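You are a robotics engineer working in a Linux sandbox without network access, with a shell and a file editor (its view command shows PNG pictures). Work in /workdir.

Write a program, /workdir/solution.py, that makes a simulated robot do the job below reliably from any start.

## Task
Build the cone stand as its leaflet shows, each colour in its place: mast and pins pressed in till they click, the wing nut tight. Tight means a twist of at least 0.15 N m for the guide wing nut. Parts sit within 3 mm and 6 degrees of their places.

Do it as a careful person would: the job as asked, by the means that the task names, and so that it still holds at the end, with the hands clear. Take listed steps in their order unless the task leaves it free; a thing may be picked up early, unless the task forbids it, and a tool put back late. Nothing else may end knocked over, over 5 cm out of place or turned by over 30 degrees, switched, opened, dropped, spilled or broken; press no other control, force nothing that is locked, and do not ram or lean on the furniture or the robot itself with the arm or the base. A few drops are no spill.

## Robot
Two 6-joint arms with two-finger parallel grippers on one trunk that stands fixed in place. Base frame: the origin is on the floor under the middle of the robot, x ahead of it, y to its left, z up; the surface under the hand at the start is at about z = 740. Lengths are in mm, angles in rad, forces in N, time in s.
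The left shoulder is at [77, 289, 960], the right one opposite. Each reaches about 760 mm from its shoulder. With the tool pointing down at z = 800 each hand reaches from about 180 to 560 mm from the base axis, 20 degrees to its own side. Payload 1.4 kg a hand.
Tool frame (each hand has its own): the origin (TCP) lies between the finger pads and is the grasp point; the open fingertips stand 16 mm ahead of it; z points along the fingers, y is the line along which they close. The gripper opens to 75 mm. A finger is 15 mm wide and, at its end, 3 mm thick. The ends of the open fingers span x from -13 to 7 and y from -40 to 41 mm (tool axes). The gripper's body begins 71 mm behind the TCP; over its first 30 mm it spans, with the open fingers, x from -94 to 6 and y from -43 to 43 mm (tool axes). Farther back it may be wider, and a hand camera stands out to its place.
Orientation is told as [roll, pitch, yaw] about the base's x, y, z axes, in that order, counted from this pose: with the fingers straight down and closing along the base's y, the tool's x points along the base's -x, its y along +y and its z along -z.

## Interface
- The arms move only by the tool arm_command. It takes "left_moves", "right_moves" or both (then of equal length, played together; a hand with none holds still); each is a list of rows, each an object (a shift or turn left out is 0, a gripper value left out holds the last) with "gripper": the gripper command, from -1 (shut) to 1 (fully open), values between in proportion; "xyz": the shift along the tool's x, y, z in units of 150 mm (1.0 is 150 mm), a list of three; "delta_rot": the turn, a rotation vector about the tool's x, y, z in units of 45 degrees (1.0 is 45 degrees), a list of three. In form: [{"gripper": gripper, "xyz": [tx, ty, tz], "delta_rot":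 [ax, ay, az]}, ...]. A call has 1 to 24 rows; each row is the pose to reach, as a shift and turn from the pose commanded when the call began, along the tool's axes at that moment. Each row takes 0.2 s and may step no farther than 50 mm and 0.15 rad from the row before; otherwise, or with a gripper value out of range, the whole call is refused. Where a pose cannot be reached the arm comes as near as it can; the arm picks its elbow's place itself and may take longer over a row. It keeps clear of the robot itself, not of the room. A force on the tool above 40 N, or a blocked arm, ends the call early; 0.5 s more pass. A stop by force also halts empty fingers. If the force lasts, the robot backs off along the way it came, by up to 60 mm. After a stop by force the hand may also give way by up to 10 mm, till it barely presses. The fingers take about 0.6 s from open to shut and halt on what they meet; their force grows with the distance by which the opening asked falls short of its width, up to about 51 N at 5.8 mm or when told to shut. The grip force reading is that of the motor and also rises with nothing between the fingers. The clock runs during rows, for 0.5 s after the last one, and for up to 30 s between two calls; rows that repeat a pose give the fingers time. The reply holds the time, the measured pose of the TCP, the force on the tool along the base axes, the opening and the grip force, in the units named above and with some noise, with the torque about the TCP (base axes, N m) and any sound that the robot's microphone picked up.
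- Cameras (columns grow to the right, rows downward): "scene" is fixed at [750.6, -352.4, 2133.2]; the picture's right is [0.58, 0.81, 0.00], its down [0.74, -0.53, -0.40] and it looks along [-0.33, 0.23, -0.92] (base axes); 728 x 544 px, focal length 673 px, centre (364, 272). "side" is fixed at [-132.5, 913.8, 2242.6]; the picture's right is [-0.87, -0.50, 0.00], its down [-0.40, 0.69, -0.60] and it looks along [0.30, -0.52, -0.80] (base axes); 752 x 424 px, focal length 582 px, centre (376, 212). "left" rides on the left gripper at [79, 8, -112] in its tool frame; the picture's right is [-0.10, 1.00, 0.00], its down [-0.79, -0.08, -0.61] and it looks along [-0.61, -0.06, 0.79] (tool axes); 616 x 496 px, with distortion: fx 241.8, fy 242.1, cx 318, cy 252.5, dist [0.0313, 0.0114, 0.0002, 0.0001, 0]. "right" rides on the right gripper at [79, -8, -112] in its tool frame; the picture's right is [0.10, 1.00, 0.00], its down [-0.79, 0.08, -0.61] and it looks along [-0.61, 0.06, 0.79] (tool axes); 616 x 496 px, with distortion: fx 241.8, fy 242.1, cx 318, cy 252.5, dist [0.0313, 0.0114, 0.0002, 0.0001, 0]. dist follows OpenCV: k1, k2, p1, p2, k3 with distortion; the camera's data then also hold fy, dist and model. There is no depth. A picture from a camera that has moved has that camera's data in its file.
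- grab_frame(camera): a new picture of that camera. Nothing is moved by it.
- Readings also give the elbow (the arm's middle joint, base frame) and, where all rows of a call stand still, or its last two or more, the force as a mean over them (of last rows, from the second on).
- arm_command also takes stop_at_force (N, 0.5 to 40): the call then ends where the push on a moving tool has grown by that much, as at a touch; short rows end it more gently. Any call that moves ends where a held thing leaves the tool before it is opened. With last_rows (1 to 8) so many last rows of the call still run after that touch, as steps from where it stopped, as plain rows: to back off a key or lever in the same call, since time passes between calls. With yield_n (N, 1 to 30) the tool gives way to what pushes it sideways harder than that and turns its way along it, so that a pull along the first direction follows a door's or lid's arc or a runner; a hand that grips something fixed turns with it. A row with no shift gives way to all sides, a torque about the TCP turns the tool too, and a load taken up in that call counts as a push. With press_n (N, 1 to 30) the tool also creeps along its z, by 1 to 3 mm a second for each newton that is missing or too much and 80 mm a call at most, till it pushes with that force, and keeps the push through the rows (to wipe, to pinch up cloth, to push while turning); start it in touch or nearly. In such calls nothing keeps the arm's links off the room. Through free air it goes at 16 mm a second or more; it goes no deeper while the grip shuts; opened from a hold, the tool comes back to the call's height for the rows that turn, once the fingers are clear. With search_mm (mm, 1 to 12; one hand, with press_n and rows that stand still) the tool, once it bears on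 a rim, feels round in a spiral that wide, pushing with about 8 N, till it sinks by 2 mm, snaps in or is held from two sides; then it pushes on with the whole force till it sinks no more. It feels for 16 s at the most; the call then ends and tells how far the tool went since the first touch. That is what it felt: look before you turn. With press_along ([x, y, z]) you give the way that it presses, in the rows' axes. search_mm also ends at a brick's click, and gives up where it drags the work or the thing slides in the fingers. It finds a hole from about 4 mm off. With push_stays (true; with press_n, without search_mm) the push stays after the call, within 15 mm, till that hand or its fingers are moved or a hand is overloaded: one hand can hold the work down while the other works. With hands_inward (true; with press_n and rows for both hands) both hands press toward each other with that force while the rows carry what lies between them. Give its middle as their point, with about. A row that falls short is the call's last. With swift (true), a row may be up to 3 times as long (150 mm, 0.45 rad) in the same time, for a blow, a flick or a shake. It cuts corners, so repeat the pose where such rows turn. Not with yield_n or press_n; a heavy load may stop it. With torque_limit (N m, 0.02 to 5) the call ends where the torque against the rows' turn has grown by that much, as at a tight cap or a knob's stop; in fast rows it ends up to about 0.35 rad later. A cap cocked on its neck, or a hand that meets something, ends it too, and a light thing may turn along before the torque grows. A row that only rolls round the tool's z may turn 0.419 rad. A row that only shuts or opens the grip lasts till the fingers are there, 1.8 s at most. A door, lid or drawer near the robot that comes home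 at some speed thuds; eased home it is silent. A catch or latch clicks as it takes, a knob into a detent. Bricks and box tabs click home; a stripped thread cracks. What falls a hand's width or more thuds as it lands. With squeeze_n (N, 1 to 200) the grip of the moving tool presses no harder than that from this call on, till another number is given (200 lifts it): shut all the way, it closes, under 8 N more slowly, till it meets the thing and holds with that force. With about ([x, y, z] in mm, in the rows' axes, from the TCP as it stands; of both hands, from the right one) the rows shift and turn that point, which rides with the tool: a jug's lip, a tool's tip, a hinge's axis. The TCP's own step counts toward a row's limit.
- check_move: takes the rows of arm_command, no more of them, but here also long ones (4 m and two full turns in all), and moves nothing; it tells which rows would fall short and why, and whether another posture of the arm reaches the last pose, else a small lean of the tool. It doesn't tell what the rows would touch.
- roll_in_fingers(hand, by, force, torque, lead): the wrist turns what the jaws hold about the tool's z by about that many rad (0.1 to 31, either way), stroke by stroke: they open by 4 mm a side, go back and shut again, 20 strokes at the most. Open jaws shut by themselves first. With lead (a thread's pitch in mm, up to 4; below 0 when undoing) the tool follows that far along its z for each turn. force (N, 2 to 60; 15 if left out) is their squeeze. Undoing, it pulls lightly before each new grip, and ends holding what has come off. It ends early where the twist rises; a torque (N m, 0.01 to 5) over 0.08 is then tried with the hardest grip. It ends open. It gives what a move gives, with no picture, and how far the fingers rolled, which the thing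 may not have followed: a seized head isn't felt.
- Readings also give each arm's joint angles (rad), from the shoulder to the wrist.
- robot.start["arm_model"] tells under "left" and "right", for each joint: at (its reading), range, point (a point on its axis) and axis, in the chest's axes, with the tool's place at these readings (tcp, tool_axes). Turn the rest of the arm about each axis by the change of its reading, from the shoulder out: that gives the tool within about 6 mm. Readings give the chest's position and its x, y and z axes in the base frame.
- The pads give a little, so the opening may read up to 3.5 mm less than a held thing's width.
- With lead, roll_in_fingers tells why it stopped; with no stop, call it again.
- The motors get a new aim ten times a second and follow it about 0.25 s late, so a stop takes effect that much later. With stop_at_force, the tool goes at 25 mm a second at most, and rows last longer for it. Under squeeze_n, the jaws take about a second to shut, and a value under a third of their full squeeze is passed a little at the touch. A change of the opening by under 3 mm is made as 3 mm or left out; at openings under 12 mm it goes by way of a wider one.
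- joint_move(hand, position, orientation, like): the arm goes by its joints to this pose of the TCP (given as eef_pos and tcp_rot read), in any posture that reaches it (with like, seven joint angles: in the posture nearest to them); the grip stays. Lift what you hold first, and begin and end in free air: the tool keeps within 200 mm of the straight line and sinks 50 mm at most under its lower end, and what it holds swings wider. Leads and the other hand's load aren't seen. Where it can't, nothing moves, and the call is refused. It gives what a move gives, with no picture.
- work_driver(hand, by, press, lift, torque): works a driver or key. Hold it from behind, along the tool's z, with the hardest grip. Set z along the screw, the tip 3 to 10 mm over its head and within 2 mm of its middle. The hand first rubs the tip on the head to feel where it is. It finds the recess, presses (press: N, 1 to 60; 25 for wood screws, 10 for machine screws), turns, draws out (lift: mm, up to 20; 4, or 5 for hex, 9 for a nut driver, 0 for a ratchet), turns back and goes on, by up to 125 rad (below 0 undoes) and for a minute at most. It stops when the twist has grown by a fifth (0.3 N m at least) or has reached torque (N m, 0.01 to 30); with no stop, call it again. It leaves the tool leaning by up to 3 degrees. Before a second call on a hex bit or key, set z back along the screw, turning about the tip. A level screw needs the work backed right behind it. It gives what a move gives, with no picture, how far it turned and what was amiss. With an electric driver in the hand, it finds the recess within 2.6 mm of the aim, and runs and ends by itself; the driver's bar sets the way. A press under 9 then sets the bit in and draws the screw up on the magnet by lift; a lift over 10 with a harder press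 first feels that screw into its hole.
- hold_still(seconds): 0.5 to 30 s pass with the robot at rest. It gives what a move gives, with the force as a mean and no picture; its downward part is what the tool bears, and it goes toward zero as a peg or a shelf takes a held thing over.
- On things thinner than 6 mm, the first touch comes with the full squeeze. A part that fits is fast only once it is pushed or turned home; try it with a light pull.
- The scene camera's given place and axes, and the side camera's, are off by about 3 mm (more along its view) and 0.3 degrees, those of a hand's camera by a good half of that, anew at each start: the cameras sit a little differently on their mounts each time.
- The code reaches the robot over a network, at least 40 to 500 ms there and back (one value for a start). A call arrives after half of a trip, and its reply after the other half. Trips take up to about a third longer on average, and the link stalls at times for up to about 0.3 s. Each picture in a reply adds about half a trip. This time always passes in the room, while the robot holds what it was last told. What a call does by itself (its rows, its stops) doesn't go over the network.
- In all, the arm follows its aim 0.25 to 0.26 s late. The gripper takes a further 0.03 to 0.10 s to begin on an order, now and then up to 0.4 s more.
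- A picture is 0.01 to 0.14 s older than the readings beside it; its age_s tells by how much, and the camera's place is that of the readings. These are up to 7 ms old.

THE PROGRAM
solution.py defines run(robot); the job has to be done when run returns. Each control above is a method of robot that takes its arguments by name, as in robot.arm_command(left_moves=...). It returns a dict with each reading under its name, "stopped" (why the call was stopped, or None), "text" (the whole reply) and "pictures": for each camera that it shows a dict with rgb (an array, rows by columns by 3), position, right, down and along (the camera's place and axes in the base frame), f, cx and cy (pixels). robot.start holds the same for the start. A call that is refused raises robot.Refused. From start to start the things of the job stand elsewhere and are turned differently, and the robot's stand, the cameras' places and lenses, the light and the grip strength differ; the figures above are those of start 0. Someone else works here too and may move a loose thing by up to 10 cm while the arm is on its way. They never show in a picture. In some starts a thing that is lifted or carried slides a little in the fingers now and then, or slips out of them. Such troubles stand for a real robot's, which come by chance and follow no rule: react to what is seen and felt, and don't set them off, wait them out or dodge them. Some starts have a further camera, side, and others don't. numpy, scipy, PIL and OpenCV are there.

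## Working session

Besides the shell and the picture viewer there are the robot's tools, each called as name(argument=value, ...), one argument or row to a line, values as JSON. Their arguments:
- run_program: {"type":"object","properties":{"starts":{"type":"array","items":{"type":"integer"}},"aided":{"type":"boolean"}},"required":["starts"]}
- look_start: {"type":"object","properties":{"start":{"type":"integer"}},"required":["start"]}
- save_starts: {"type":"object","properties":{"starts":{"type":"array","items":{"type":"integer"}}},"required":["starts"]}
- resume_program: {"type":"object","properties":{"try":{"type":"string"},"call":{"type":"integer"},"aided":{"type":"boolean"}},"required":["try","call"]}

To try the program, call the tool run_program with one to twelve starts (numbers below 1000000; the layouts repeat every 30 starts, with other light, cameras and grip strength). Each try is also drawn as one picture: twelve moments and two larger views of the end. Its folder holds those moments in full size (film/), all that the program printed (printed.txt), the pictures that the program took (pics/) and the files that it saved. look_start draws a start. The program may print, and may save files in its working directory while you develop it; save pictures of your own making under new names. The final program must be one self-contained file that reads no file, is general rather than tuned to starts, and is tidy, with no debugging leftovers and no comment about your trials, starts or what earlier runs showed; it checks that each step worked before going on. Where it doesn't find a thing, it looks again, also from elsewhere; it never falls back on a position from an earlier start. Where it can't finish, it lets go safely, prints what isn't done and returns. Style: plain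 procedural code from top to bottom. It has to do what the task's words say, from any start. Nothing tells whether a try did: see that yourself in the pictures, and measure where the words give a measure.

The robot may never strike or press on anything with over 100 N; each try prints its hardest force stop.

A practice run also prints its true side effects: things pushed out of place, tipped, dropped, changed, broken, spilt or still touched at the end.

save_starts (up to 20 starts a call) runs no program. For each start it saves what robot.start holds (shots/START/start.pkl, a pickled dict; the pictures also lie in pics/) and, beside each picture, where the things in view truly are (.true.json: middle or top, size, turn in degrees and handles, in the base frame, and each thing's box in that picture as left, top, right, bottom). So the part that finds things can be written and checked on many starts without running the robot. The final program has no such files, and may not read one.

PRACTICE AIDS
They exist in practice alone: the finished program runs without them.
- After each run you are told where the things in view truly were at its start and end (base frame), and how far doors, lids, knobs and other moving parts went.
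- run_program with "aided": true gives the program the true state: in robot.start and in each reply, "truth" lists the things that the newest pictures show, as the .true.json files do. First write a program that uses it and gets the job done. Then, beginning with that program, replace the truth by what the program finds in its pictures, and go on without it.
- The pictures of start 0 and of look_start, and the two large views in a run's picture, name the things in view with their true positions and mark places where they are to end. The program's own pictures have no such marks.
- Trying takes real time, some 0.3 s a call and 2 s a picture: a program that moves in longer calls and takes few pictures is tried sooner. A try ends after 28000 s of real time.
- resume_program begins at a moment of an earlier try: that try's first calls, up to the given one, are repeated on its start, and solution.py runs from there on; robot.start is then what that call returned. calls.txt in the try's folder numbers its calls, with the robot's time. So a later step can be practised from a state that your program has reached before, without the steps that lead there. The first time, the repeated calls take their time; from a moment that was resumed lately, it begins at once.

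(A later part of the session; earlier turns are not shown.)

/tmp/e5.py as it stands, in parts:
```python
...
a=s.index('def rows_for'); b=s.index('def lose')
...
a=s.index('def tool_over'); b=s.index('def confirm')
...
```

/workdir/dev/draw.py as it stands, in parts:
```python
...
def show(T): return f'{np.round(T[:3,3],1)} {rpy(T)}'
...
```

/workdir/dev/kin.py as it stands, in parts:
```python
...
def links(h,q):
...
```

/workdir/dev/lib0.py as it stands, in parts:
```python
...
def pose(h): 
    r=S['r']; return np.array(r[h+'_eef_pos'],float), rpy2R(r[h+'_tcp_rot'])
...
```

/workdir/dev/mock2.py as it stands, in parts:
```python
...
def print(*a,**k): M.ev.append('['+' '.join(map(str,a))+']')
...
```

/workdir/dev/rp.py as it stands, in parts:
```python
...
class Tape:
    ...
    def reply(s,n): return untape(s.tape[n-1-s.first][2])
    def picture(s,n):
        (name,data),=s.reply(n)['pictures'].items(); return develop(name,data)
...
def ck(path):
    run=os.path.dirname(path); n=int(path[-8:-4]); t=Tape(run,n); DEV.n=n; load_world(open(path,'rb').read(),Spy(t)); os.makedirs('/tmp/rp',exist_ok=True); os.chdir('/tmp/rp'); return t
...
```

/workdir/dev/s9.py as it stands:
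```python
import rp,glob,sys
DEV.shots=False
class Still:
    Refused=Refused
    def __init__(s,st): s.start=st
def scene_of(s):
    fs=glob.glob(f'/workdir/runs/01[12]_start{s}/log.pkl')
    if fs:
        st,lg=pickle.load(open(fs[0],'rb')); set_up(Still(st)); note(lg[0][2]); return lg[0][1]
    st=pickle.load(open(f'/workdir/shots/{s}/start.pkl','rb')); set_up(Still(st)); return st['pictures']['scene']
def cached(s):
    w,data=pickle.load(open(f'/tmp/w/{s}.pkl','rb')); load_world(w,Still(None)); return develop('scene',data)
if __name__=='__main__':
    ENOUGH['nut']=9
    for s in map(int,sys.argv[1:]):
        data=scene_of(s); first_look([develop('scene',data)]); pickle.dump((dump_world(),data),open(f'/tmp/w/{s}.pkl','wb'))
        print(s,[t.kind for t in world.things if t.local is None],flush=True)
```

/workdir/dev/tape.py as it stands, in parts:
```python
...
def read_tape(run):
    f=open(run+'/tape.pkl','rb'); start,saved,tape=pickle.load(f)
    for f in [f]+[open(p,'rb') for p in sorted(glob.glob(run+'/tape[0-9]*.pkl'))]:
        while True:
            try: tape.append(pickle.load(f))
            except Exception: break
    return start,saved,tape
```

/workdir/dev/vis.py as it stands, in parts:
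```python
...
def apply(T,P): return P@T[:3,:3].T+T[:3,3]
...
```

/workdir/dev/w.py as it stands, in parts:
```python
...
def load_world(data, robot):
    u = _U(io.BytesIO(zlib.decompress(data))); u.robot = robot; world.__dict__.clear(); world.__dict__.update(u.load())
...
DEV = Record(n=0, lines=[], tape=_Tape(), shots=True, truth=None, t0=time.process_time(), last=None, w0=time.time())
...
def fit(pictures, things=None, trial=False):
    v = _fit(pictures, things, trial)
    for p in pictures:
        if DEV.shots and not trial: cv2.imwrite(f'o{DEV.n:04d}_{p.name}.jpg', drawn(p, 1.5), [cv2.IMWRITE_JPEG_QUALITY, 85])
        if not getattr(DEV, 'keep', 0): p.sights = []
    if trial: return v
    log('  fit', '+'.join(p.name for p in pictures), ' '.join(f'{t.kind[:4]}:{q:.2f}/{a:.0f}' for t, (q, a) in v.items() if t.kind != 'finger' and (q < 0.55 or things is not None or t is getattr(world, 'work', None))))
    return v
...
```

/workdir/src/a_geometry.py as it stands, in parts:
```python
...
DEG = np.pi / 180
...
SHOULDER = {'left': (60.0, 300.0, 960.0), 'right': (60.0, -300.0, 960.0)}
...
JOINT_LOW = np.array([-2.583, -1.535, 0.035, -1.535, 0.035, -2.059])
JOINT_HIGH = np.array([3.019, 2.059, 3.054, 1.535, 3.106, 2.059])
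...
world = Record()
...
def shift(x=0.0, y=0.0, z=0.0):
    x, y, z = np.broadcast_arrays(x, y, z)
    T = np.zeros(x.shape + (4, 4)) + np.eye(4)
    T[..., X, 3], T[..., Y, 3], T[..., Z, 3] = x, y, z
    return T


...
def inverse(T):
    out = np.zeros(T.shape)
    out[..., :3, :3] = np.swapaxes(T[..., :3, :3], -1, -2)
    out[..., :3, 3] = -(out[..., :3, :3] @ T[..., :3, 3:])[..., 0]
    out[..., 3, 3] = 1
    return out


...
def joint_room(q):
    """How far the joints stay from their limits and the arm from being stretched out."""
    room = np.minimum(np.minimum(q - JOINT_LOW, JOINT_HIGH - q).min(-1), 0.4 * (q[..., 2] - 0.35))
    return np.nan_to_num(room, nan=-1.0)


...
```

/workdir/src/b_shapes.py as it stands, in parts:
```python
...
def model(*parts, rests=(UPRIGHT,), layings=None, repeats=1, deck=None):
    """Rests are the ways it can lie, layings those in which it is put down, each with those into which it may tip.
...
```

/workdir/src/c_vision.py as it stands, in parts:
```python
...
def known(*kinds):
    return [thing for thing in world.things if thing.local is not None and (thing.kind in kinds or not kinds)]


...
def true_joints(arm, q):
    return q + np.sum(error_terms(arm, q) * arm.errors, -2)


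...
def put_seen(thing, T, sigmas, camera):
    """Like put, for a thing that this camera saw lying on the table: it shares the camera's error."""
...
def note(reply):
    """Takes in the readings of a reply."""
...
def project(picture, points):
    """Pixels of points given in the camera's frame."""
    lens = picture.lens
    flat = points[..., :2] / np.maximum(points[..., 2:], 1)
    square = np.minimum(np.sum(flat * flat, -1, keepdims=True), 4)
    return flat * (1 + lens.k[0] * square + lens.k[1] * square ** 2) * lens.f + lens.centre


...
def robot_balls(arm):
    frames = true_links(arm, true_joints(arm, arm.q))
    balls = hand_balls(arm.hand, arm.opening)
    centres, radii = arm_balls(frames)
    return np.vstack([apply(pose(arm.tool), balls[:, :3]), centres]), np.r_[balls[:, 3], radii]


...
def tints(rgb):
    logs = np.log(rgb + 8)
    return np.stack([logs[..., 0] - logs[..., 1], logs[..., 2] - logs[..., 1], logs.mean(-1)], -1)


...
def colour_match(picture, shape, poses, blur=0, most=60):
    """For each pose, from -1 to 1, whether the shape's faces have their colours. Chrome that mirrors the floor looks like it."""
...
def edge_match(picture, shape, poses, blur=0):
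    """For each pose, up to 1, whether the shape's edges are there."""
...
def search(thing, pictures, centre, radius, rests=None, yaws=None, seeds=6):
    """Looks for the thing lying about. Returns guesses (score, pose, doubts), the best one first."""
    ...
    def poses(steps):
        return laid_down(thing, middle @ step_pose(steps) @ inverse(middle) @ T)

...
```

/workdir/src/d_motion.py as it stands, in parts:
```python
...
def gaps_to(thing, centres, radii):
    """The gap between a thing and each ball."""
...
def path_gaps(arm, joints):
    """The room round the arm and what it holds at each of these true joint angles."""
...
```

```bash
cd /workdir; cat > /tmp/g.py <<'E'
import sys; sys.path.insert(0,'/workdir/dev'); import rp
t=ck('/workdir/runs/036_start63/ck_0058.bin')
for x in known(): print(x.kind,show(pose(x)))
E
OMP_NUM_THREADS=1 python3 /tmp/g.py; sed -n 1,36p runs/036_start63/log.txt | cut -c1-150 | grep -v '^\[[0-9]*\]     [lr] '
```

```text
trunk [0. 0. 0.] [0. 0. 0.]
base [402.6 -87.9 740. ] [-0.  -0.1 -2.8]
table [177.6 333.5 740. ] [0.  0.  0.3]
neighbours [177.6 333.5 740. ] [0.  0.  0.3]
leaflet [581.3 -68.1 742. ] [0.  0.  4.5]
board [ 348.  -381.5  740.1] [-0.  -0.1 -0. ]
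rack [247.8 -76.9 739.6] [-0.2  0.5 -0.8]
mast [477.7 -91.7 750.8] [-0.8  0.1 -3. ]
guide [317.9 -77.3 752.3] [-0.  -0.1 -0.4]
holder [ 292.4 -233.6  740.1] [-0.1 -0.  -3.5]
holder [ 393.7 -477.8  748.5] [ 0.1  0.2 -6.6]
holder [ 187.8 -459.4  745.6] [  1.  -14.5  -4.3]
dish [331.5 129.  739.9] [ 0.   0.  -4.4]
dish [220.7 130.5 740. ] [0.  0.1 5.4]
dish [452.2 138.4 739.9] [ 0.  -0.1  2.9]
gold [407.9 243.2 740.1] [-0.  -0.   3.1]
blue [590.3 248.2 740. ] [ 0.  -0.   2.8]
white [284.2 243.8 740.2] [ 0.  -0.1  1.5]
collar [262.4 -54.8 752. ] [ 0.  -0.  89.1]
pin [ 482.1 -380.9  762.4] [-0.6 -1.3  0. ]
pin [ 482.9 -449.5  762.4] [-0.4 -0.1 -0. ]
pin [ 483.1 -313.3  762.5] [-0.2 -0.3 -0. ]
pad [ 317.1 -453.5  757.5] [-0.1  0.1 -0.1]
pad [ 317.7 -381.8  757.2] [-0.2  0.1 -0. ]
pad [ 317.7 -309.6  757.1] [ 0.  0. -0.]
washer [ 237.8 -381.3  757.3] [-0.   0.1 -0. ]
[4]   fit scene base:0.90/260
[4]   fit scene 
[4]   fit scene 
[4]   fit scene boar:0.84/268
[4]   fit scene rack:0.79/288
[4]   fit scene mast:0.90/121
[4]   fit scene guid:0.89/197
[4]   fit scene hold:0.76/36
[4]   fit scene hold:0.86/58
[4]   fit scene dish:0.90/94
[4]   fit scene dish:0.90/94
[4]   fit scene dish:0.90/93
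[4]   fit scene gold:0.77/133
[4]   fit scene blue:0.75/135
[4]   fit scene whit:0.75/132
[4]   fit scene coll:0.61/52
[7]   fit left 
[9]   fit left 
[11]   fit left mast:0.04/165 coll:0.47/100 pin:0.34/59 pin:0.14/9
[14]   fit right pad:0.55/31
[14]   fit right hold:0.86/97
[16]   fit right 
[18]   fit right mast:0.00/22 coll:0.38/103 pin:0.19/19
[18] CHECKPOINT survey cpu 33 wall 130
[18] STEP mast
```

View /workdir/runs/036_start63/o0059_scene.jpg

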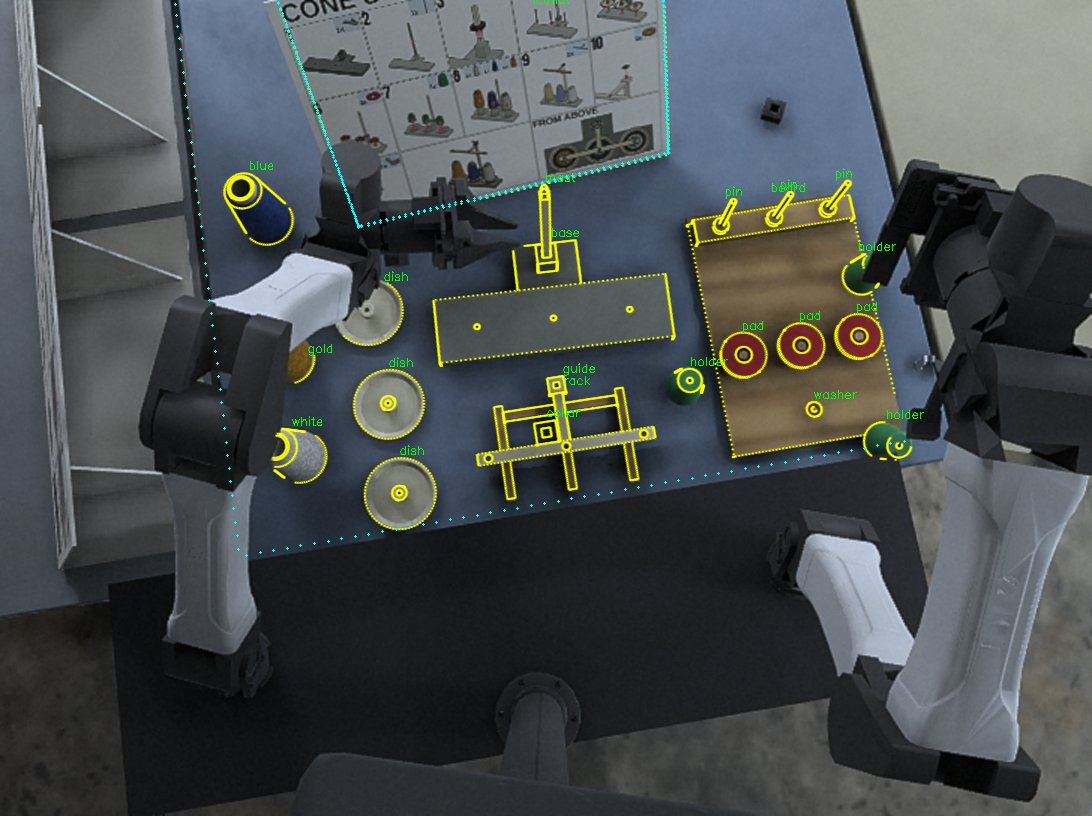

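```bash
cd /workdir; cat > /tmp/g.py <<'E'
import sys; sys.path.insert(0,'/workdir/dev'); import rp
t=ck('/workdir/runs/036_start63/ck_0018.bin')
note(t.reply(3)); p=t.picture(4); c=known('collar')[0]; c.local=None
middle=pose(world.base)[:3,3]
for g in search(c,[p],middle+(60,-20,0),(330,480),rests=c.model.rests[:1]):
    put_seen(c,*g[1:],p.camera); print('%.2f'%g[0],show(g[1]),fit([p],[c],trial=True).get(c),colour_match(p,c.model,g[1][None]),edge_match(p,c.model,g[1][None])); c.local=None
E
OMP_NUM_THREADS=1 python3 /tmp/g.py; cat dev/all30.sh; cat dev/s10.py | head -40; ls shots | wc -l; ls worlds | head -3; ls shots/0
```

```text
0.84 [ 630.8 -418.5  740. ] [ 0.   0.  61.7] (np.float64(0.8862077483596558), np.float64(40.098435737826826)) [0.48] [0.6]
0.60 [268.4 -56.1 752. ] [ 0.   0.  90.1] (np.float64(0.5961398391220475), np.float64(51.86511709067895)) [0.94] [0.13]
0.59 [211.2 -26.5 752. ] [ 0.   0.  -4.7] (np.float64(0.48101346447776955), np.float64(41.35917805923475)) [0.87] [0.16]
0.58 [267.8 -56.2 752. ] [ 0.   0.  -0.5] (np.float64(0.588352144421153), np.float64(51.72216623038048)) [0.94] [0.12]
0.55 [ 210.7 -118.2  752. ] [0.  0.  2.1] (np.float64(0.43590180328198685), np.float64(40.70247706566342)) [0.83] [0.13]
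0.52 [221.4 -50.8 752. ] [ 0.   0.  38.8] (np.float64(0.3757558131166777), np.float64(41.15461550914889)) [0.91] [0.07]
(OMP_NUM_THREADS=1 python3 $1 $(seq 0 14) > /tmp/a.txt 2>&1 &  OMP_NUM_THREADS=1 python3 $1 $(seq 15 29) > /tmp/b.txt 2>&1; wait); cat /tmp/a.txt /tmp/b.txt > /tmp/ab.txt
import sys; exec(open('/workdir/dev/s9.py').read().split("if __name__")[0])
for s in map(int,sys.argv[1:]):
    if not os.path.exists(f'/tmp/w/{s}.pkl'): continue
    p=cached(s); nut=[t for t in world.things if t.kind=='nut'][0]; t0=time.time()
    G=search(nut,[p],pose(world.base)[:3,3]+(60,-300,0),(330,220),seeds=4); row=[]
    for sc,T,_ in G[:3]:
        c=project(p,apply(inverse(p.pose)@T,nut.model.middle[None]))[0]
        im=cv2.resize(cv2.getRectSubPix(np.clip(p.rgb[...,::-1],0,255).astype(np.uint8),(36,36),(float(c[0]),float(c[1]))),None,fx=3,fy=3,interpolation=cv2.INTER_CUBIC)
        cv2.putText(im,'%d %.2f'%(s,sc),(2,12),0,.4,(0,255,255),1); row.append(im)
    while len(row)<3: row.append(row[0]*0)
    cv2.imwrite('/tmp/nut%02d.png'%s,np.hstack(row)); print(s,'%.0fs'%(time.time()-t0),(inverse(pose(world.base))@G[0][1])[:3,3].round(),(inverse(pose(known('board')[0]))@G[0][1])[:3,3].round(),G[0][1][2,2].round(1))
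30
list
pics
start.pkl
```

```bash
cd /workdir; cat > /tmp/g.py <<'E'
import sys; sys.path.insert(0,'/workdir/dev'); import rp
t=ck('/workdir/runs/036_start63/ck_0018.bin')
note(t.reply(3)); p=t.picture(4); c=known('collar')[0]; c.local=None
middle=pose(world.base)[:3,3]
_il=in_lots
def in_lots(f,poses):
    s=_il(f,poses)
    if len(poses)>1000:
        d=np.linalg.norm(poses[:,:2,3]-(630.8,-418.5),axis=1); near=d<3
        print(len(poses),'near',near.sum(),'rank',[(s>x).sum() for x in s[near]])
    return s
g=search(c,[p],middle+(60,-20,0),(330,480),rests=c.model.rests[:1])
px=project(p,apply(inverse(p.pose),np.array([[630.8,-418.5,754]])))[0].round().astype(int)
print(p.tints[px[1]-7:px[1]+8:2,px[0]-7:px[0]+8:2,2]); print(p.tints[px[1]-5,px[0]])
E
OMP_NUM_THREADS=1 python3 /tmp/g.py; cat dev/s9.py | head -50
```

```text
4318 near 4 rank [np.int64(280), np.int64(318), np.int64(136), np.int64(804)]
4318 near 4 rank [np.int64(1072), np.int64(302), np.int64(215), np.int64(1872)]
4318 near 4 rank [np.int64(2581), np.int64(662), np.int64(165), np.int64(1038)]
4318 near 4 rank [np.int64(3024), np.int64(553), np.int64(222), np.int64(484)]
4318 near 4 rank [np.int64(2256), np.int64(663), np.int64(133), np.int64(192)]
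4318 near 4 rank [np.int64(1976), np.int64(398), np.int64(166), np.int64(171)]
4318 near 4 rank [np.int64(2080), np.int64(2339), np.int64(363), np.int64(186)]
4318 near 4 rank [np.int64(3525), np.int64(3024), np.int64(733), np.int64(392)]
[[4.97 4.76 4.77 4.92 4.94 4.96 4.98 5.  ]
 [4.92 4.58 4.49 4.51 4.67 4.65 4.74 4.96]
 [4.79 4.5  4.3  3.79 4.13 4.36 4.42 4.61]
 [4.4  4.36 4.1  2.53 2.47 3.97 4.28 4.71]
 [4.33 4.25 3.88 3.11 2.82 4.35 4.27 4.83]
 [4.22 4.17 4.15 4.29 4.26 4.23 4.28 4.85]
 [3.37 3.61 3.94 4.04 4.16 4.14 4.44 4.82]
 [3.63 3.29 3.09 3.24 3.5  3.89 4.61 4.79]]
[-0.06  0.1   4.62]
import rp,glob,sys
DEV.shots=False
class Still:
    Refused=Refused
    def __init__(s,st): s.start=st
def scene_of(s):
    fs=glob.glob(f'/workdir/runs/01[12]_start{s}/log.pkl')
    if fs:
        st,lg=pickle.load(open(fs[0],'rb')); set_up(Still(st)); note(lg[0][2]); return lg[0][1]
    st=pickle.load(open(f'/workdir/shots/{s}/start.pkl','rb')); set_up(Still(st)); return st['pictures']['scene']
def cached(s):
    w,data=pickle.load(open(f'/tmp/w/{s}.pkl','rb')); load_world(w,Still(None)); return develop('scene',data)
if __name__=='__main__':
    ENOUGH['nut']=9
    for s in map(int,sys.argv[1:]):
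        data=scene_of(s); first_look([develop('scene',data)]); pickle.dump((dump_world(),data),open(f'/tmp/w/{s}.pkl','wb'))
        print(s,[t.kind for t in world.things if t.local is None],flush=True)
```

```bash
cd /workdir; grep -n -E "STEP|TROUBLE|PLAN|STOP|HUNT" runs/036_start82/log.txt | cut -c1-160 | head -20; n=$(grep -n TROUBLE runs/036_start82/log.txt | head -1 | cut -d: -f1); sed -n "$((n-42)),$((n+12))p" runs/036_start82/log.txt | cut -c1-200
```

```text
36:[18] STEP mast
50:[29] PLAN mast left 42 1.5 [349.6 -87.9 764.1] [-180.    -0.    86.3]
98:[55] STEP collar
100:[56] PLAN collar right 10 1.3 [ 562.4 -493.4  756.2] [ 180.    50.  -145.4]
120:[68] STOP [ 395. -383.  761.] [90.  0.  0.]
138:[81] PLAN collar right 12 1.1 [ 397.2 -399.2  768.6] [-179.9  -29.8   89.8]
355:[204] TROUBLE the collar has left the fingers
358:[205] HUNT collar
371:[217] HUNT collar
425:[270] TROUBLE no collar is to be seen
428:[271] HUNT collar
486:[328] TROUBLE no collar is to be seen
489:[329] HUNT collar
545:[384] TROUBLE no collar is to be seen
548:[385] HUNT collar
605:[441] TROUBLE no collar is to be seen
608:[442] HUNT collar
668:[501] TROUBLE no collar is to be seen
671:[502] HUNT collar
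729:[559] TROUBLE no collar is to be seen
[181]       off [ 0.22 -3.32 -0.33]
[182]     r 2  t 330.8 [620.2, -34.3, 989.0] F [-4.5, -5.6, -3.8] M [0.07, -0.05, 0.11] w 25.9 9.6
[182]       off [ 0.98 -3.16 -0.45]
[183]     r 2  t 331.8 [620.0, -34.1, 989.7] F [3.9, -1.5, -2.3] M [-0.01, 0.01, 0.05] w 25.9 10.2
[183]       off [ 0.74 -3.09 -1.91]
[184]     r 2  t 332.9 [620.0, -33.7, 990.8] F [10.4, 1.6, -1.8] M [0.05, 0.01, 0.09] w 25.9 9.8
[185]     r 3  t 334.2 [619.7, -33.4, 990.9] F [10.4, 2.3, -0.1] M [0.01, 0.02, 0.05] w 25.9 10.1
[186]     r 6  t 336.0 [619.3, -33.8, 988.6] F [8.7, 3.0, 1.3] M [0.04, -0.13, 0.03] w 25.9 10.8
[186]    sink [-1.17  0.08 17.03]
[187]     r 4  t 337.5 [620.5, -34.4, 982.3] F [6.2, 3.0, 1.8] M [0.09, -0.11, -0.09] w 25.9 10.1
[187]    sink [-0.34  0.48 10.74]
[188]     r 4  t 339.0 [620.7, -34.2, 976.8] F [4.2, 1.7, 0.9] M [0.03, -0.11, 0.01] w 25.9 9.6
[189]     r 4  t 340.4 [619.8, -33.8, 975.5] F [9.9, 3.3, 3.3] M [0.05, -0.11, 0.02] w 25.9 9.9
[189]    sink [-0.57  0.35  3.91]
[190]     r 3  t 341.7 [620.4, -34.4, 975.6] F [-2.1, -2.8, -0.5] M [-0.02, -0.07, 0.0] w 25.9 9.9
[191]     r 4  t 343.2 [620.0, -33.8, 975.1] F [9.7, 3.8, 3.1] M [0.02, 0.03, 0.0] w 25.9 10.3
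[191]    sink [-1.29  1.79  3.47]
[191] stop 0 grip [-8.2  0.  14.9] [180.  60. 180.] had [-6.9 -0.1 14.3] [-179.7   60.  -179.8]
[192]     r 1 {'squeeze_n': 4} t 344.5 [619.9, -33.9, 975.0] F [7.0, 1.5, 2.1] M [0.05, -0.1, -0.02] w 25.9 5.7
[193]     r 2  t 345.6 [620.1, -34.0, 975.6] F [4.8, 1.3, 1.0] M [0.07, -0.1, -0.03] w 25.9 5.7
[194]   fit right coll:0.65/48
[194] in hand [ 0.1  0.2 -0.7] [-0.2  0.1  0. ] [1.4  0.22 0.7  0.47 3.04 0.75]
[194] rel [  0.2   -0.35 161.09]
[194] CHECKPOINT pivoted cpu 47 wall 639
[195]     r 16  t 349.8 [619.3, -33.3, 933.1] F [0.3, -1.4, 1.7] M [0.07, -0.1, 0.03] w 25.9 6.2
[196]     r 15  t 353.5 [618.2, -32.6, 878.3] F [2.3, 1.0, 2.1] M [-0.02, -0.07, 0.03] w 25.9 6.2
[196]    sink [-1.31 -0.72 65.12]
[197]     r 3  t 354.8 [618.0, -33.0, 879.9] F [2.6, -0.2, -1.0] M [-0.02, -0.05, -0.03] w 25.9 5.4
[198]     r 4  t 356.2 [612.6, -32.6, 878.0] F [7.5, 2.3, -0.7] M [-0.01, -0.06, -0.07] w 25.9 6.1
[198]    sink [-7.5  -1.25 63.02]
[199]     r 3  t 357.5 [611.5, -32.1, 878.5] F [2.8, -1.5, -2.1] M [0.0, -0.08, 0.05] w 25.9 6.8
[200]     r 4  t 358.9 [605.8, -32.1, 876.2] F [9.8, 3.9, -0.1] M [0.04, -0.09, 0.02] w 25.9 5.9
[200]    sink [-14.56  -1.19  61.29]
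[201]     r 3  t 360.2 [601.5, -32.4, 879.1] F [12.7, 5.9, -4.2] M [-0.03, 0.03, -0.05] w 25.9 6.0
[202]     l 6  t 362.1 [590.1, 55.1, 894.8] F [6.9, -0.2, -0.6] M [0.02, 0.03, -0.01] w 18.1 0.0
[203]   load 0.52 [-10.  -0.  20.] [0. 0. 0.]
[203]   home collar 0.70 gain 0.13 [-1.01  0.03  0.88 -0.5   2.85  0.51]
[203]   fit left coll:0.79/44
[203] in hand [-9.6  0.1 16.6] [-0.7  4.1  0.4] [0.82 0.38 0.93 1.16 1.56 1.07]
[203] rel [-0.81 -1.06 63.69] [0.65 1.3  0.57 1.32 1.56 1.27]
[203]       off [-0.26 -1.05  0.01]
[204]     r 4  t 365.3 [585.7, -32.3, 865.2] F [-0.1, 0.7, -0.5] M [0.0, -0.01, -0.02] w 3.2 0.0 stopped in row 4 (right hand): the held thing left the tool; the commanded pose is now the measured one
[204] TROUBLE the collar has left the fingers
[204] CHECKPOINT trouble cpu 47 wall 690
[205]   fit scene 
[205] HUNT collar
[206]     l 17  t 371.0 [328.7, 230.9, 1139.9] F [1.3, -0.4, 2.3] M [-0.01, -0.11, -0.05] w 18.1 0.0
[207]     l 16  t 374.8 [102.3, 570.1, 1150.5] F [0.9, -1.3, -0.3] M [0.06, -0.04, 0.04] w 18.1 0.0
[208]     r 20  t 379.6 [511.6, -424.4, 1099.9] F [5.2, -0.1, 3.7] M [0.01, -0.05, -0.09] w 0.0 38.1
[209]     r 20  t 384.3 [105.8, -569.8, 1151.8] F [0.7, -2.5, 4.6] M [-0.05, 0.01, -0.03] w 0.0 38.7
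[210]   fit scene 
[211]     r 15  t 390.2 [450.6, -529.0, 1045.6] F [-3.0, 0.2, -2.1] M [-0.01, -0.01, 0.0] w 0.0 38.5
[212]     r 15  t 393.8 [576.9, -153.7, 807.9] F [-12.8, -3.8, 0.3] M [0.01, -0.05, -0.06] w 0.0 38.2
[213]   fit right rack:0.41/9 mast:0.37/22
[214]     r 18  t 399.8 [464.2, -23.5, 804.2] F [-2.9, -3.3, 0.0] M [0.05, 0.02, 0.02] w 0.0 38.4
```

```bash
cd /workdir; grep -n -E "STEP|TROUBLE|STOP|HUNT" runs/036_start67/log.txt | cut -c1-120 | tail -32; n=$(grep -n "STEP nut" runs/036_start67/log.txt | head -1 | cut -d: -f1); sed -n "$n,$((n+150))p" runs/036_start67/log.txt | cut -c1-170 | grep -v "   off"
```

```text
106:[60] STEP collar
179:[98] STEP pin
247:[137] STEP pin
302:[168] STEP pin
385:[213] STEP dish
449:[246] STEP dish
519:[283] STEP dish
584:[317] STEP pad
637:[344] STEP pad
692:[372] STEP pad
752:[403] STEP holder
809:[432] STEP holder
867:[462] STEP holder
928:[493] STEP gold
993:[527] STEP blue
1062:[563] STEP white
1125:[597] STEP guide
1244:[661] STEP washer
1320:[703] STEP nut
1322:[704] HUNT nut
1391:[745] TROUBLE the right arm cannot reach
1395:[746] TROUBLE no free way for the right arm
1466:[783] TROUBLE the nut has left the fingers
1469:[784] HUNT nut
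1502:[810] HUNT nut
1635:[924] TROUBLE no nut is to be seen
1638:[925] HUNT nut
1780:[1042] TROUBLE no nut is to be seen
1783:[1043] HUNT nut
1921:[1159] TROUBLE no nut is to be seen
1924:[1160] HUNT nut
2066:[1279] TROUBLE no nut is to be seen
[703] STEP nut
[704]   fit scene 
[704] HUNT nut
[705]     l 17  t 1222.4 [436.8, 465.1, 1120.0] F [3.5, 0.4, 3.6] M [-0.02, -0.04, 0.05] w 26.1 0.2
[706]     l 17  t 1226.6 [103.8, 567.8, 1149.3] F [2.0, 1.9, 3.1] M [0.03, -0.01, 0.05] w 26.1 0.0
[707]     r 12  t 1229.9 [379.2, -485.4, 1094.4] F [1.1, -0.6, 0.2] M [-0.06, -0.08, 0.06] w 28.1 0.1
[708]     r 12  t 1233.1 [101.3, -564.6, 1140.8] F [1.4, -1.5, 1.8] M [-0.08, 0.06, -0.01] w 28.1 0.1
[709]   fit scene wash:0.89/20
[710]     r 13  t 1240.0 [232.0, -510.3, 784.3] F [-1.6, -0.6, 2.5] M [0.06, 0.0, -0.01] w 28.1 0.1
[711]   fit right 
[711]   fit right nut:0.85/116
[712]     r 13  t 1247.6 [244.9, -449.4, 820.2] F [1.7, -3.4, 0.6] M [0.0, 0.07, -0.04] w 28.1 0.0
[713]     r 13  t 1251.0 [273.8, -421.4, 794.9] F [0.6, 1.0, 3.5] M [0.0, 0.11, -0.06] w 28.1 0.1
[714]   fit right base:0.76/55 boar:0.86/209 rack:0.70/386 guid:0.80/78 dish:0.74/25 dish:0.84/18 dish:0.17/12 gold:0.80/56 blue:0.67/28 pin:0.87/3 pin:0.89/5 pad:0.64/17
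[714]   home nut 0.65 gain 0.15 [-0.37 -0.71  0.55 -5.61  1.69 12.32]
[714]   fit right nut:0.79/127
[714] PLAN nut right 15 1.7 [ 240.9 -439.4  755.7] [ 178.3  -30.5 -100.3]
[715]     r 11  t 1256.1 [252.7, -416.6, 797.8] F [0.6, -1.1, 2.4] M [0.11, 0.09, -0.03] w 46.9 0.1
[716]     r 10  t 1259.0 [246.0, -422.2, 794.2] F [0.1, -0.1, 2.1] M [0.09, 0.02, -0.03] w 46.9 0.0
[717]   fit right nut:0.80/76
[717] moved [ 0.5  0.5 -0.3] [ 0.1 -0.4 -0.4] [0.25 0.57 0.21 1.19 0.64 1.17]
[718]     r 4  t 1261.2 [240.5, -435.4, 771.4] F [0.7, 1.3, 3.1] M [0.04, 0.07, -0.02] w 46.9 0.0
[719]   fit right nut:0.73/77
[719] moved [ 0.7  0.7 -0.4] [ 0.  -0.4 -0.2] [0.21 0.52 0.17 1.1  0.52 1.13]
[720]     r 3  t 1263.2 [239.5, -443.8, 761.6] F [-0.1, 0.9, 1.9] M [-0.06, 0.03, 0.01] w 46.9 0.0
[721]     r 3  t 1264.6 [238.0, -443.5, 759.3] F [-1.8, 0.9, 5.8] M [-0.02, -0.05, 0.11] w 46.9 0.0
[721] off [0.1 1.4 0.5] [-0.4  0.1 -0.2]
[722]     r 1 {'squeeze_n': 30} t 1266.0 [240.6, -443.9, 759.1] F [-1.4, 0.1, 2.3] M [0.06, 0.04, -0.03] w 34.6 26.9
[723]     r 5  t 1267.8 [241.1, -443.7, 773.8] F [-0.2, 0.4, -2.8] M [-0.05, -0.05, 0.0] w 34.6 26.6
[724]   fit right nut:0.78/65
[724] in hand [-1.2 -0.1  1.6] [ 0.  -0.  -0.1] [0.23 0.71 0.18 1.16 0.64 0.75]
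[725]     r 16  t 1272.9 [435.6, -309.0, 932.4] F [-0.6, -0.4, -0.4] M [-0.09, 0.07, 0.02] w 34.6 26.9
[726]     r 16  t 1276.9 [527.2, -48.5, 1023.6] F [4.5, 1.9, 2.1] M [-0.08, 0.04, -0.02] w 34.6 26.8
[727]   fit right nut:0.76/65
[727] in hand [-1.  -0.1  1.6] [-0.   0.4  0.1] [0.19 0.73 0.17 1.13 0.54 0.76]
[727] rel [ 2.56  0.36 25.58] [0.26 0.82 0.27 1.13 0.54 0.81]
[728]     r 4  t 1279.3 [526.1, -49.8, 1014.9] F [5.0, 2.3, 2.0] M [0.01, 0.07, 0.03] w 34.6 26.4
[729]   fit right nut:0.73/64
[729] in hand [-0.8 -0.1  1.5] [-0.1  0.5  0.2] [0.18 0.76 0.17 1.1  0.49 0.76]
[729] rel [ 1.24 -1.05 16.41] [0.23 0.83 0.25 1.1  0.49 0.82]
[730]     r 2  t 1281.1 [524.9, -50.7, 1010.4] F [3.6, 2.2, 0.9] M [0.0, 0.11, 0.0] w 34.6 27.1
[731]     r 2  t 1282.3 [523.8, -49.0, 1011.0] F [4.1, 1.4, 1.5] M [-0.02, 0.05, 0.03] w 34.6 26.9
[731] CHECKPOINT above nut cpu 110 wall 3047
[732]     l 14  t 1286.1 [426.2, 437.1, 1104.5] F [-1.5, -0.3, 0.3] M [-0.05, 0.03, 0.0] w 26.1 0.0
[733]     l 14  t 1289.7 [458.7, 28.5, 1037.0] F [-0.3, 0.3, 1.1] M [0.02, 0.09, 0.05] w 26.1 0.1
[734]   fit left nut:0.83/14
[734] in hand [-0.7 -0.1  1.3] [-0.1  0.7  0.2] [0.21 0.56 0.28 1.1  0.52 0.77]
[735]     l 15  t 1294.5 [316.5, 394.1, 1140.7] F [0.4, -0.2, -4.0] M [0.04, -0.06, -0.07] w 26.1 0.0
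[736]     r 2  t 1295.7 [524.4, -48.3, 1010.7] F [2.2, 0.8, 0.8] M [-0.04, 0.06, 0.02] w 34.6 27.2
[737]     r 2  t 1296.9 [523.7, -48.9, 1009.3] F [0.5, -0.3, -0.1] M [0.07, 0.0, 0.02] w 34.6 26.8
[737] CHECKPOINT aimed cpu 111 wall 3071
[738]     r 3  t 1298.3 [525.6, -50.4, 1004.9] F [-0.6, -0.9, 3.1] M [0.09, 0.11, -0.04] w 34.6 26.6
[738]    sink [-0.04 -0.03  6.71]
[739]     r 3  t 1299.8 [525.9, -50.0, 1004.6] F [-1.6, -1.5, 4.2] M [-0.01, 0.06, 0.02] w 34.6 26.7
[740]     r 4  t 1301.4 [525.3, -50.0, 1004.0] F [0.8, -0.1, 5.7] M [0.03, -0.05, 0.0] w 34.6 26.9
[740]    sink [-0.01  0.13  6.01]
[741]     r 14  t 1305.3 [524.9, -38.1, 1005.1] F [-6.4, -9.6, 0.0] M [0.16, -0.06, 0.08] w 34.6 26.6
[742]     r 4  t 1306.9 [525.2, -39.2, 1006.2] F [-1.7, 0.4, 1.3] M [0.04, 0.05, 0.04] w 34.6 26.9
[743]     r 4  t 1308.5 [525.3, -39.2, 1006.3] F [-5.2, -6.3, -3.8] M [0.15, -0.19, -0.03] w 34.6 26.2
[743] PULL 70 [-0.38 -0.64  5.5 ] [-0.56 -0.4   6.03]
[744]     r 3  t 1309.9 [525.5, -39.7, 1006.4] F [-0.1, -0.1, 1.0] M [0.15, 0.04, 0.03] w 34.6 26.7
[745]     r 1  t 1311.1 [525.6, -39.5, 1006.7] F [0.0, 0.0, 0.7] M [0.0, 0.03, 0.02] w 42.6 0.1
[745] TROUBLE the right arm cannot reach
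[745] CHECKPOINT trouble cpu 111 wall 3208
[746]   fit scene 
[746] PLAN nut left 14 1.2 [ 524.4  -36.3 1005.8] [-179.5   50.   144.8]
[746] TROUBLE no free way for the right arm
[746] CHECKPOINT trouble cpu 113 wall 3212
[747]   fit scene 
[747] PLAN nut left 15 1.5 [ 523.6  -35.8 1004.6] [-179.4   60.   145. ]
[748]     r 11  t 1318.1 [492.7, -256.3, 1115.6] F [5.7, 3.7, 5.2] M [0.02, -0.06, -0.05] w 42.6 0.2
[749]     r 11  t 1321.1 [309.2, -395.6, 1142.9] F [1.7, 1.8, 3.4] M [0.01, 0.0, -0.1] w 42.6 0.1
[750]     l 18  t 1325.5 [493.6, -23.4, 1033.2] F [-2.4, 1.9, -1.0] M [0.07, 0.04, 0.03] w 46.9 0.0
[751]   fit left nut:0.82/76 whit:0.53/158
[751] moved [-0.8  0.3 -0.1] [-0.1 -0.1 -0.1] [0.24 0.76 0.23 1.07 0.47 0.77]
[752]     l 4  t 1327.8 [512.6, -36.9, 1018.5] F [-4.3, 2.8, -2.5] M [-0.01, 0.08, -0.03] w 46.9 0.1
[753]   fit left nut:0.77/78 whit:0.51/154
[753] moved [-0.8  0.5 -0. ] [-0.2  0.1 -0.4] [0.18 0.72 0.17 1.02 0.41 0.76]
[754]     l 3  t 1329.9 [522.1, -40.8, 1012.8] F [-3.8, 4.1, -1.3] M [0.03, 0.05, -0.07] w 46.9 0.0
[755]     l 2  t 1331.1 [526.0, -43.3, 1013.8] F [-4.6, 2.9, -0.6] M [0.03, -0.01, 0.01] w 46.9 0.1
[756]     l 2  t 1332.4 [525.6, -43.7, 1014.2] F [4.1, -2.2, 1.2] M [-0.04, 0.01, -0.03] w 46.9 0.0
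[757]     l 2  t 1333.6 [522.6, -42.6, 1012.2] F [0.1, -0.9, -0.4] M [-0.02, -0.05, 0.07] w 46.9 0.0
[757] off [ 1.1 -0.  -0.3] [ 0.1 -0.  -0.1]
[758]     l 1 {'squeeze_n': 30} t 1335.3 [522.4, -42.9, 1013.6] F [2.5, -1.8, 0.3] M [-0.06, 0.0, -0.02] w 34.6 27.7
[759]     l 4  t 1336.9 [519.7, -42.4, 1015.8] F [-1.7, 0.9, -6.6] M [-0.05, -0.13, -0.01] w 34.6 26.5
[760]   fit left nut:0.75/64
[760] in hand [0.6 0.1 1. ] [-0.1 -0.1  0. ] [0.23 0.85 0.18 1.11 0.64 0.75]
[761]     l 4  t 1339.2 [516.1, -40.6, 1018.8] F [2.3, -2.1, -7.3] M [0.09, -0.12, 0.02] w 34.6 26.7
[762]   fit left boar:0.27/82 guid:0.46/343 nut:0.75/64 whit:0.50/159
[762] in hand [0.6 0.1 1. ] [-0.2 -0.4  0.3] [0.19 0.85 0.17 1.08 0.53 0.75]
[763]     l 11  t 1342.8 [519.0, -48.9, 1016.1] F [-1.7, 5.9, -8.4] M [-0.16, 0.01, -0.13] w 34.3 26.3
[764]   fit left nut:0.77/64
[764] in hand [0.8 0.1 1.1] [-0.2 -0.2  0. ] [0.17 0.86 0.16 1.06 0.48 0.76]
[764] rel [-1.89  0.34  7.48] [0.21 0.9  0.23 1.06 0.48 0.81]
[765]     l 3  t 1345.2 [518.8, -48.7, 1017.2] F [7.9, -7.1, -1.3] M [-0.17, 0.17, -0.08] w 34.3 26.8
[766]     l 3  t 1346.6 [518.6, -48.3, 1017.6] F [7.7, -6.4, -3.0] M [0.06, 0.03, -0.03] w 34.3 26.3
[767]     l 3  t 1348.0 [518.8, -48.4, 1018.1] F [6.5, -4.0, -8.1] M [-0.09, -0.06, 0.04] w 34.3 26.3
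[768]     l 3  t 1349.4 [518.6, -48.5, 1018.1] F [1.7, 0.8, -10.5] M [-0.15, -0.06, -0.02] w 34.3 26.0
[769]   fit left nut:0.79/64
[769] in hand [0.9 0.  1.2] [-0.2  0.  -0.2] [0.17 0.86 0.16 1.04 0.44 0.76]
[769] rel [-1.6   0.47  7.92] [0.2  0.9  0.23 1.04 0.45 0.82]
[770]     l 2  t 1351.2 [517.4, -48.9, 1018.6] F [9.3, -6.1, -4.7] M [-0.16, 0.07, -0.03] w 34.3 25.5
[771]     l 2  t 1352.4 [516.8, -47.7, 1018.9] F [7.5, -7.5, -5.6] M [0.02, 0.05, 0.07] w 34.3 25.6
[772]     l 2  t 1353.7 [517.9, -47.0, 1018.2] F [0.8, -0.8, -8.9] M [-0.05, -0.02, 0.08] w 34.3 25.5
[773]     l 2  t 1354.9 [518.4, -46.6, 1017.9] F [-2.9, 4.5, -11.7] M [-0.12, -0.04, -0.02] w 34.3 25.6
[773] CHECKPOINT above nut cpu 115 wall 3454
[774]     r 18  t 1359.5 [500.6, -142.8, 1024.4] F [-4.4, 0.7, -1.8] M [-0.07, 0.06, -0.09] w 42.6 0.0
[775]   load 0.09 [ 4. -0.  2.] [0. 0. 0.]
[775]   home nut 0.27 gain 0.28 [ 1.64 -0.19  3.27 -0.47 -2.44  1.75]
[775]   fit right nut:0.78/32
[775] in hand [ 2.2 -0.2  4.9] [-0.9 -2.5  1.5] [0.38 0.77 0.66 2.58 1.15 1.08]
[776]     r 18  t 1364.7 [312.4, -393.3, 1141.0] F [2.0, 0.6, 2.0] M [-0.02, -0.05, 0.06] w 42.6 0.1
[777]     l 3  t 1366.1 [514.8, -45.6, 1020.4] F [-2.8, 3.2, -10.5] M [0.24, 0.07, -0.02] w 34.3 25.5
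[778]     l 2  t 1367.3 [517.6, -46.2, 1019.4] F [-5.7, 6.5, -13.0] M [0.16, -0.06, 0.04] w 34.3 28.1
[779]     l 2  t 1368.5 [515.9, -47.5, 1021.1] F [10.7, -10.7, -4.5] M [0.23, 0.2, 0.02] w 34.3 28.2
[780]     l 2  t 1369.7 [516.2, -47.3, 1020.7] F [6.3, -5.4, -7.1] M [0.14, 0.12, -0.08] w 34.0 28.3
[780] CHECKPOINT aimed cpu 116 wall 3621
[781]     l 3  t 1371.2 [515.9, -47.4, 1020.3] F [1.8, -1.4, -8.8] M [0.12, 0.05, -0.09] w 34.0 28.4
[782]     l 5  t 1373.0 [515.4, -47.4, 1019.4] F [2.8, -1.0, -6.8] M [0.16, 0.04, 0.01] w 34.0 27.7
[782]    sink [-2.55  0.94  7.93]
[783]     l 18  t 1375.9 [523.5, -40.5, 1068.2] F [-0.6, 0.1, 0.0] M [-0.01, 0.01, 0.02] w 0.0 43.9 stopped in row 7 (left hand): the held thing left the tool; the comman
[783] TROUBLE the nut has left the fingers
[783] CHECKPOINT trouble cpu 116 wall 3673
[784]   fit scene 
[784] HUNT nut
[785]     l 18  t 1381.0 [440.9, 485.2, 1137.4] F [3.7, -0.4, 2.2] M [-0.03, -0.01, 0.06] w 0.0 43.6
```

```bash
cd /workdir; n=$(grep -n "STEP nut" runs/036_start69/log.txt | head -1 | cut -d: -f1); sed -n "$n,$((n+42))p" runs/036_start69/log.txt | cut -c1-330 | grep -v "   off"; ls -la runs/03[345]*/tape.pkl | awk '{print $5,$9}'; grep -E "^\[1[0-9][0-9]\]     l " runs/036_start82/log.txt | cut -c1-100
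```

```text
[884] STEP nut
[885]   fit scene 
[885] HUNT nut
[886]     l 16  t 1344.5 [405.6, 479.1, 1110.1] F [4.2, 0.0, 2.2] M [0.02, -0.06, 0.08] w 26.4 0.0
[887]     l 16  t 1348.4 [102.4, 553.6, 1133.7] F [2.2, 1.4, 2.7] M [0.07, -0.02, 0.09] w 26.4 0.1
[888]     r 11  t 1351.2 [102.0, -575.9, 1154.5] F [1.1, -1.2, 2.2] M [-0.07, 0.01, -0.02] w 54.6 0.1
[889]   fit scene wash:0.87/23
[890]     r 16  t 1357.8 [258.1, -342.6, 804.7] F [-0.6, -1.7, 2.6] M [0.02, 0.05, 0.05] w 54.6 0.1
[891]   fit right 
[891]   fit right nut:0.76/130
[892]     r 18  t 1364.5 [330.2, -354.3, 1149.0] F [0.2, -1.2, -2.8] M [0.03, -0.08, -0.06] w 54.6 0.0
[893]     r 17  t 1368.6 [244.4, -253.9, 803.5] F [-0.4, -1.2, 2.6] M [-0.06, 0.07, -0.06] w 54.6 0.0
[894]   fit right base:0.85/72 boar:0.89/120 rack:0.73/274 mast:0.70/51 guid:0.67/150 dish:0.84/13 dish:0.79/26 gold:0.85/12 whit:0.48/70 pin:0.77/7 pad:0.65/22 pad:0.84/5 wash:0.86/8
[894]   home nut 0.68 gain 0.31 [ 0.56  0.83  0.83 -0.37  1.07  1.01]
[894]   fit right nut:0.77/132
[894] PLAN nut right 15 1.9 [ 237.6 -284.9  764.1] [-157.9  -28.8 -106. ]
[895]     r 13  t 1371.5 [215.6, -260.8, 783.3] F [-2.5, -2.7, 1.4] M [0.02, 0.02, 0.04] w 45.9 0.2
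[896]     r 8  t 1372.9 [213.7, -263.2, 784.7] F [-1.0, -2.6, 0.7] M [0.02, -0.01, 0.02] w 45.9 0.1
[897]     r 6  t 1374.2 [214.9, -262.4, 785.8] F [0.0, -1.8, 0.5] M [0.04, 0.04, 0.02] w 45.9 0.1
[897] TROUBLE the right arm is held up
[897] CHECKPOINT trouble cpu 124 wall 3287
[898]   fit scene 
[898] PLAN nut right 15 2.2 [ 237.5 -284.9  764.1] [-157.9  -28.8 -106. ]
[899]     r 7  t 1376.7 [217.1, -261.2, 789.4] F [0.0, -2.0, 0.8] M [-0.01, 0.02, -0.01] w 45.9 0.1
[900] REFUSED arm_command row 1 steps farther than a row can; nothing moved
[900] TROUBLE a move of the right arm was refused (row 1 steps farther than a row can; nothing moved)
[900] CHECKPOINT trouble cpu 125 wall 3291
[901]   fit scene 
[901] PLAN nut right 15 2.5 [ 237.5 -284.9  764.1] [-157.9  -28.8 -106. ]
[902] REFUSED arm_command row 1 steps farther than a row can; nothing moved
[902] TROUBLE a move of the right arm was refused (row 1 steps farther than a row can; nothing moved)
[902] CHECKPOINT trouble cpu 125 wall 3294
[903]   fit scene 
[903] PLAN nut right 15 2.6 [ 237.5 -285.   764.1] [-157.9  -28.8 -106. ]
[904] REFUSED arm_command row 1 steps farther than a row can; nothing moved
[904] TROUBLE a move of the right arm was refused (row 1 steps farther than a row can; nothing moved)
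[904] CHECKPOINT trouble cpu 126 wall 3297
[905]   fit scene 
[905] PLAN nut right 15 3.9 [ 237.4 -285.   764.1] [-157.9  -28.8 -106. ]
[906] REFUSED arm_command row 1 steps farther than a row can; nothing moved
[906] TROUBLE a move of the right arm was refused (row 1 steps farther than a row can; nothing moved)
[906] CHECKPOINT trouble cpu 127 wall 3299
[907]   fit scene 
33168478 runs/033_start0/tape.pkl
24803934 runs/033_start2/tape.pkl
34911044 runs/033_start22/tape.pkl
14936019 runs/033_start25/tape.pkl
17585243 runs/033_start3/tape.pkl
28530868 runs/033_start6/tape.pkl
15172246 runs/033_start9/tape.pkl
28921496 runs/034_start2/tape.pkl
33390620 runs/034_start22/tape.pkl
29149279 runs/034_start25/tape.pkl
27329107 runs/034_start3/tape.pkl
26126062 runs/034_start6/tape.pkl
25243714 runs/034_start7/tape.pkl
40314122 runs/035_start0/tape.pkl
22612051 runs/035_start2/tape.pkl
20390727 runs/035_start22/tape.pkl
24433584 runs/035_start3/tape.pkl
33788289 runs/035_start6/tape.pkl
[161]     l 17  t 305.2 [598.2, 58.3, 1004.1] F [-8.6, 0.7, -3.4] M [0.03, 0.06, 0.07] w 18.1 0.0
```

```bash
cd /workdir; cat >> dev/rp.py <<'E'
exec('''
class Still:
    Refused=Refused; start={}
def ck0(path): DEV.n=int(path[-8:-4]); DEV.shots=False; load_world(open(path,'rb').read(),Still())
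''',g)
E
cat > /tmp/g.py <<'E'
import sys; sys.path.insert(0,'/workdir/dev'); import rp
for n in (884,897,900):
    ck0('/workdir/runs/036_start69/ck_%04d.bin'%n); a=world.arms['right']
    print(n,'q',a.q,'lead deg',a.lead/DEG,'room',joint_room(a.q),show(pose(a.tool)),'gap',path_gaps(a,true_joints(a,a.q)[None]), 'cmd',show(shift(*SHOULDER['right'])@links('right',a.q+a.lead)[6]))
    c,r=robot_balls(a); print(' trunk gap',gaps_to(known('trunk')[0],c[None],r).min(), gaps_to(known('trunk')[0],c[None],r).argmin(),len(c))
print(JOINT_LOW,JOINT_HIGH)
import glob,tape
seen=set()
for r in sorted(glob.glob('/workdir/runs/0[123]*/tape.pkl')):
    try: st,sv,tp=tape.read_tape(r[:-9])
    except Exception: continue
    for i,(name,k,rep) in enumerate(tp):
        if isinstance(rep,dict):
            for l in rep['text'].split('\n'):
                if ('reach' in l or 'short' in l or 'itself' in l or 'blocked' in l):
                    key=re.sub(r'[-\d.]+','',l).replace('left','right')
                    if key not in seen: seen.add(key); print(r[14:-9],i+1,rep['stopped'],'|',l)
E
OMP_NUM_THREADS=1 python3 /tmp/g.py
```

```text
884 q [-0.34 -0.51  1.75  0.95  1.62  0.02] lead deg [-0.36 -0.2   0.44 -0.72  0.26  0.15] room 0.5582465791145786 [ 322.4 -391.7 1142.5] [179.7  52.  159.3] gap [40.] cmd [ 315.5 -399.5 1153.3] [-179.4   55.3  157.5]
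 trunk gap 109.39998055318131 97 111
897 q [ 0.58  0.09  2.67  0.42  1.72 -0.72] lead deg [12.06  9.43 -4.61  4.31 14.23 12.36] room 0.3873509295061379 [ 217.9 -267.6  782. ] [-178.    -8.5 -105. ] gap [11.8] cmd [ 215.8 -262.   792.1] [-164.9  -20.7 -106.3]
 trunk gap 14.903180356256627 27 111
900 q [ 0.63  0.09  2.66  0.42  1.78 -0.67] lead deg [17.88 15.28 -7.17  6.52 20.99 18.29] room 0.3908570614595561 [ 220.4 -267.1  785.3] [-175.3  -10.2 -105. ] gap [11.36] cmd [ 221.  -254.   799.7] [-154.3  -26.6 -107.1]
 trunk gap 15.363922818962237 27 111
[-2.58 -1.53  0.04 -1.53  0.04 -2.06] [3.02 2.06 3.05 1.53 3.11 2.06]
014_start0 17 None | left hand out of reach, approached as far as the arm can: row 5 (row 5: joint 4 at its end (1 is at the shoulder); short by 13.0 mm and 0.0 rad)
029_start3 17 None | right hand out of reach, approached as far as the arm can: row 15 (row 15: the arm would meet the robot's body; short by 8.0 mm and 0.052 rad)
031_start6 59 stopped in row 6 (left hand): the arm was blocked; the commanded pose is now the measured one | stopped in row 6 (left hand): the arm was blocked; the commanded pose is now the measured one
```

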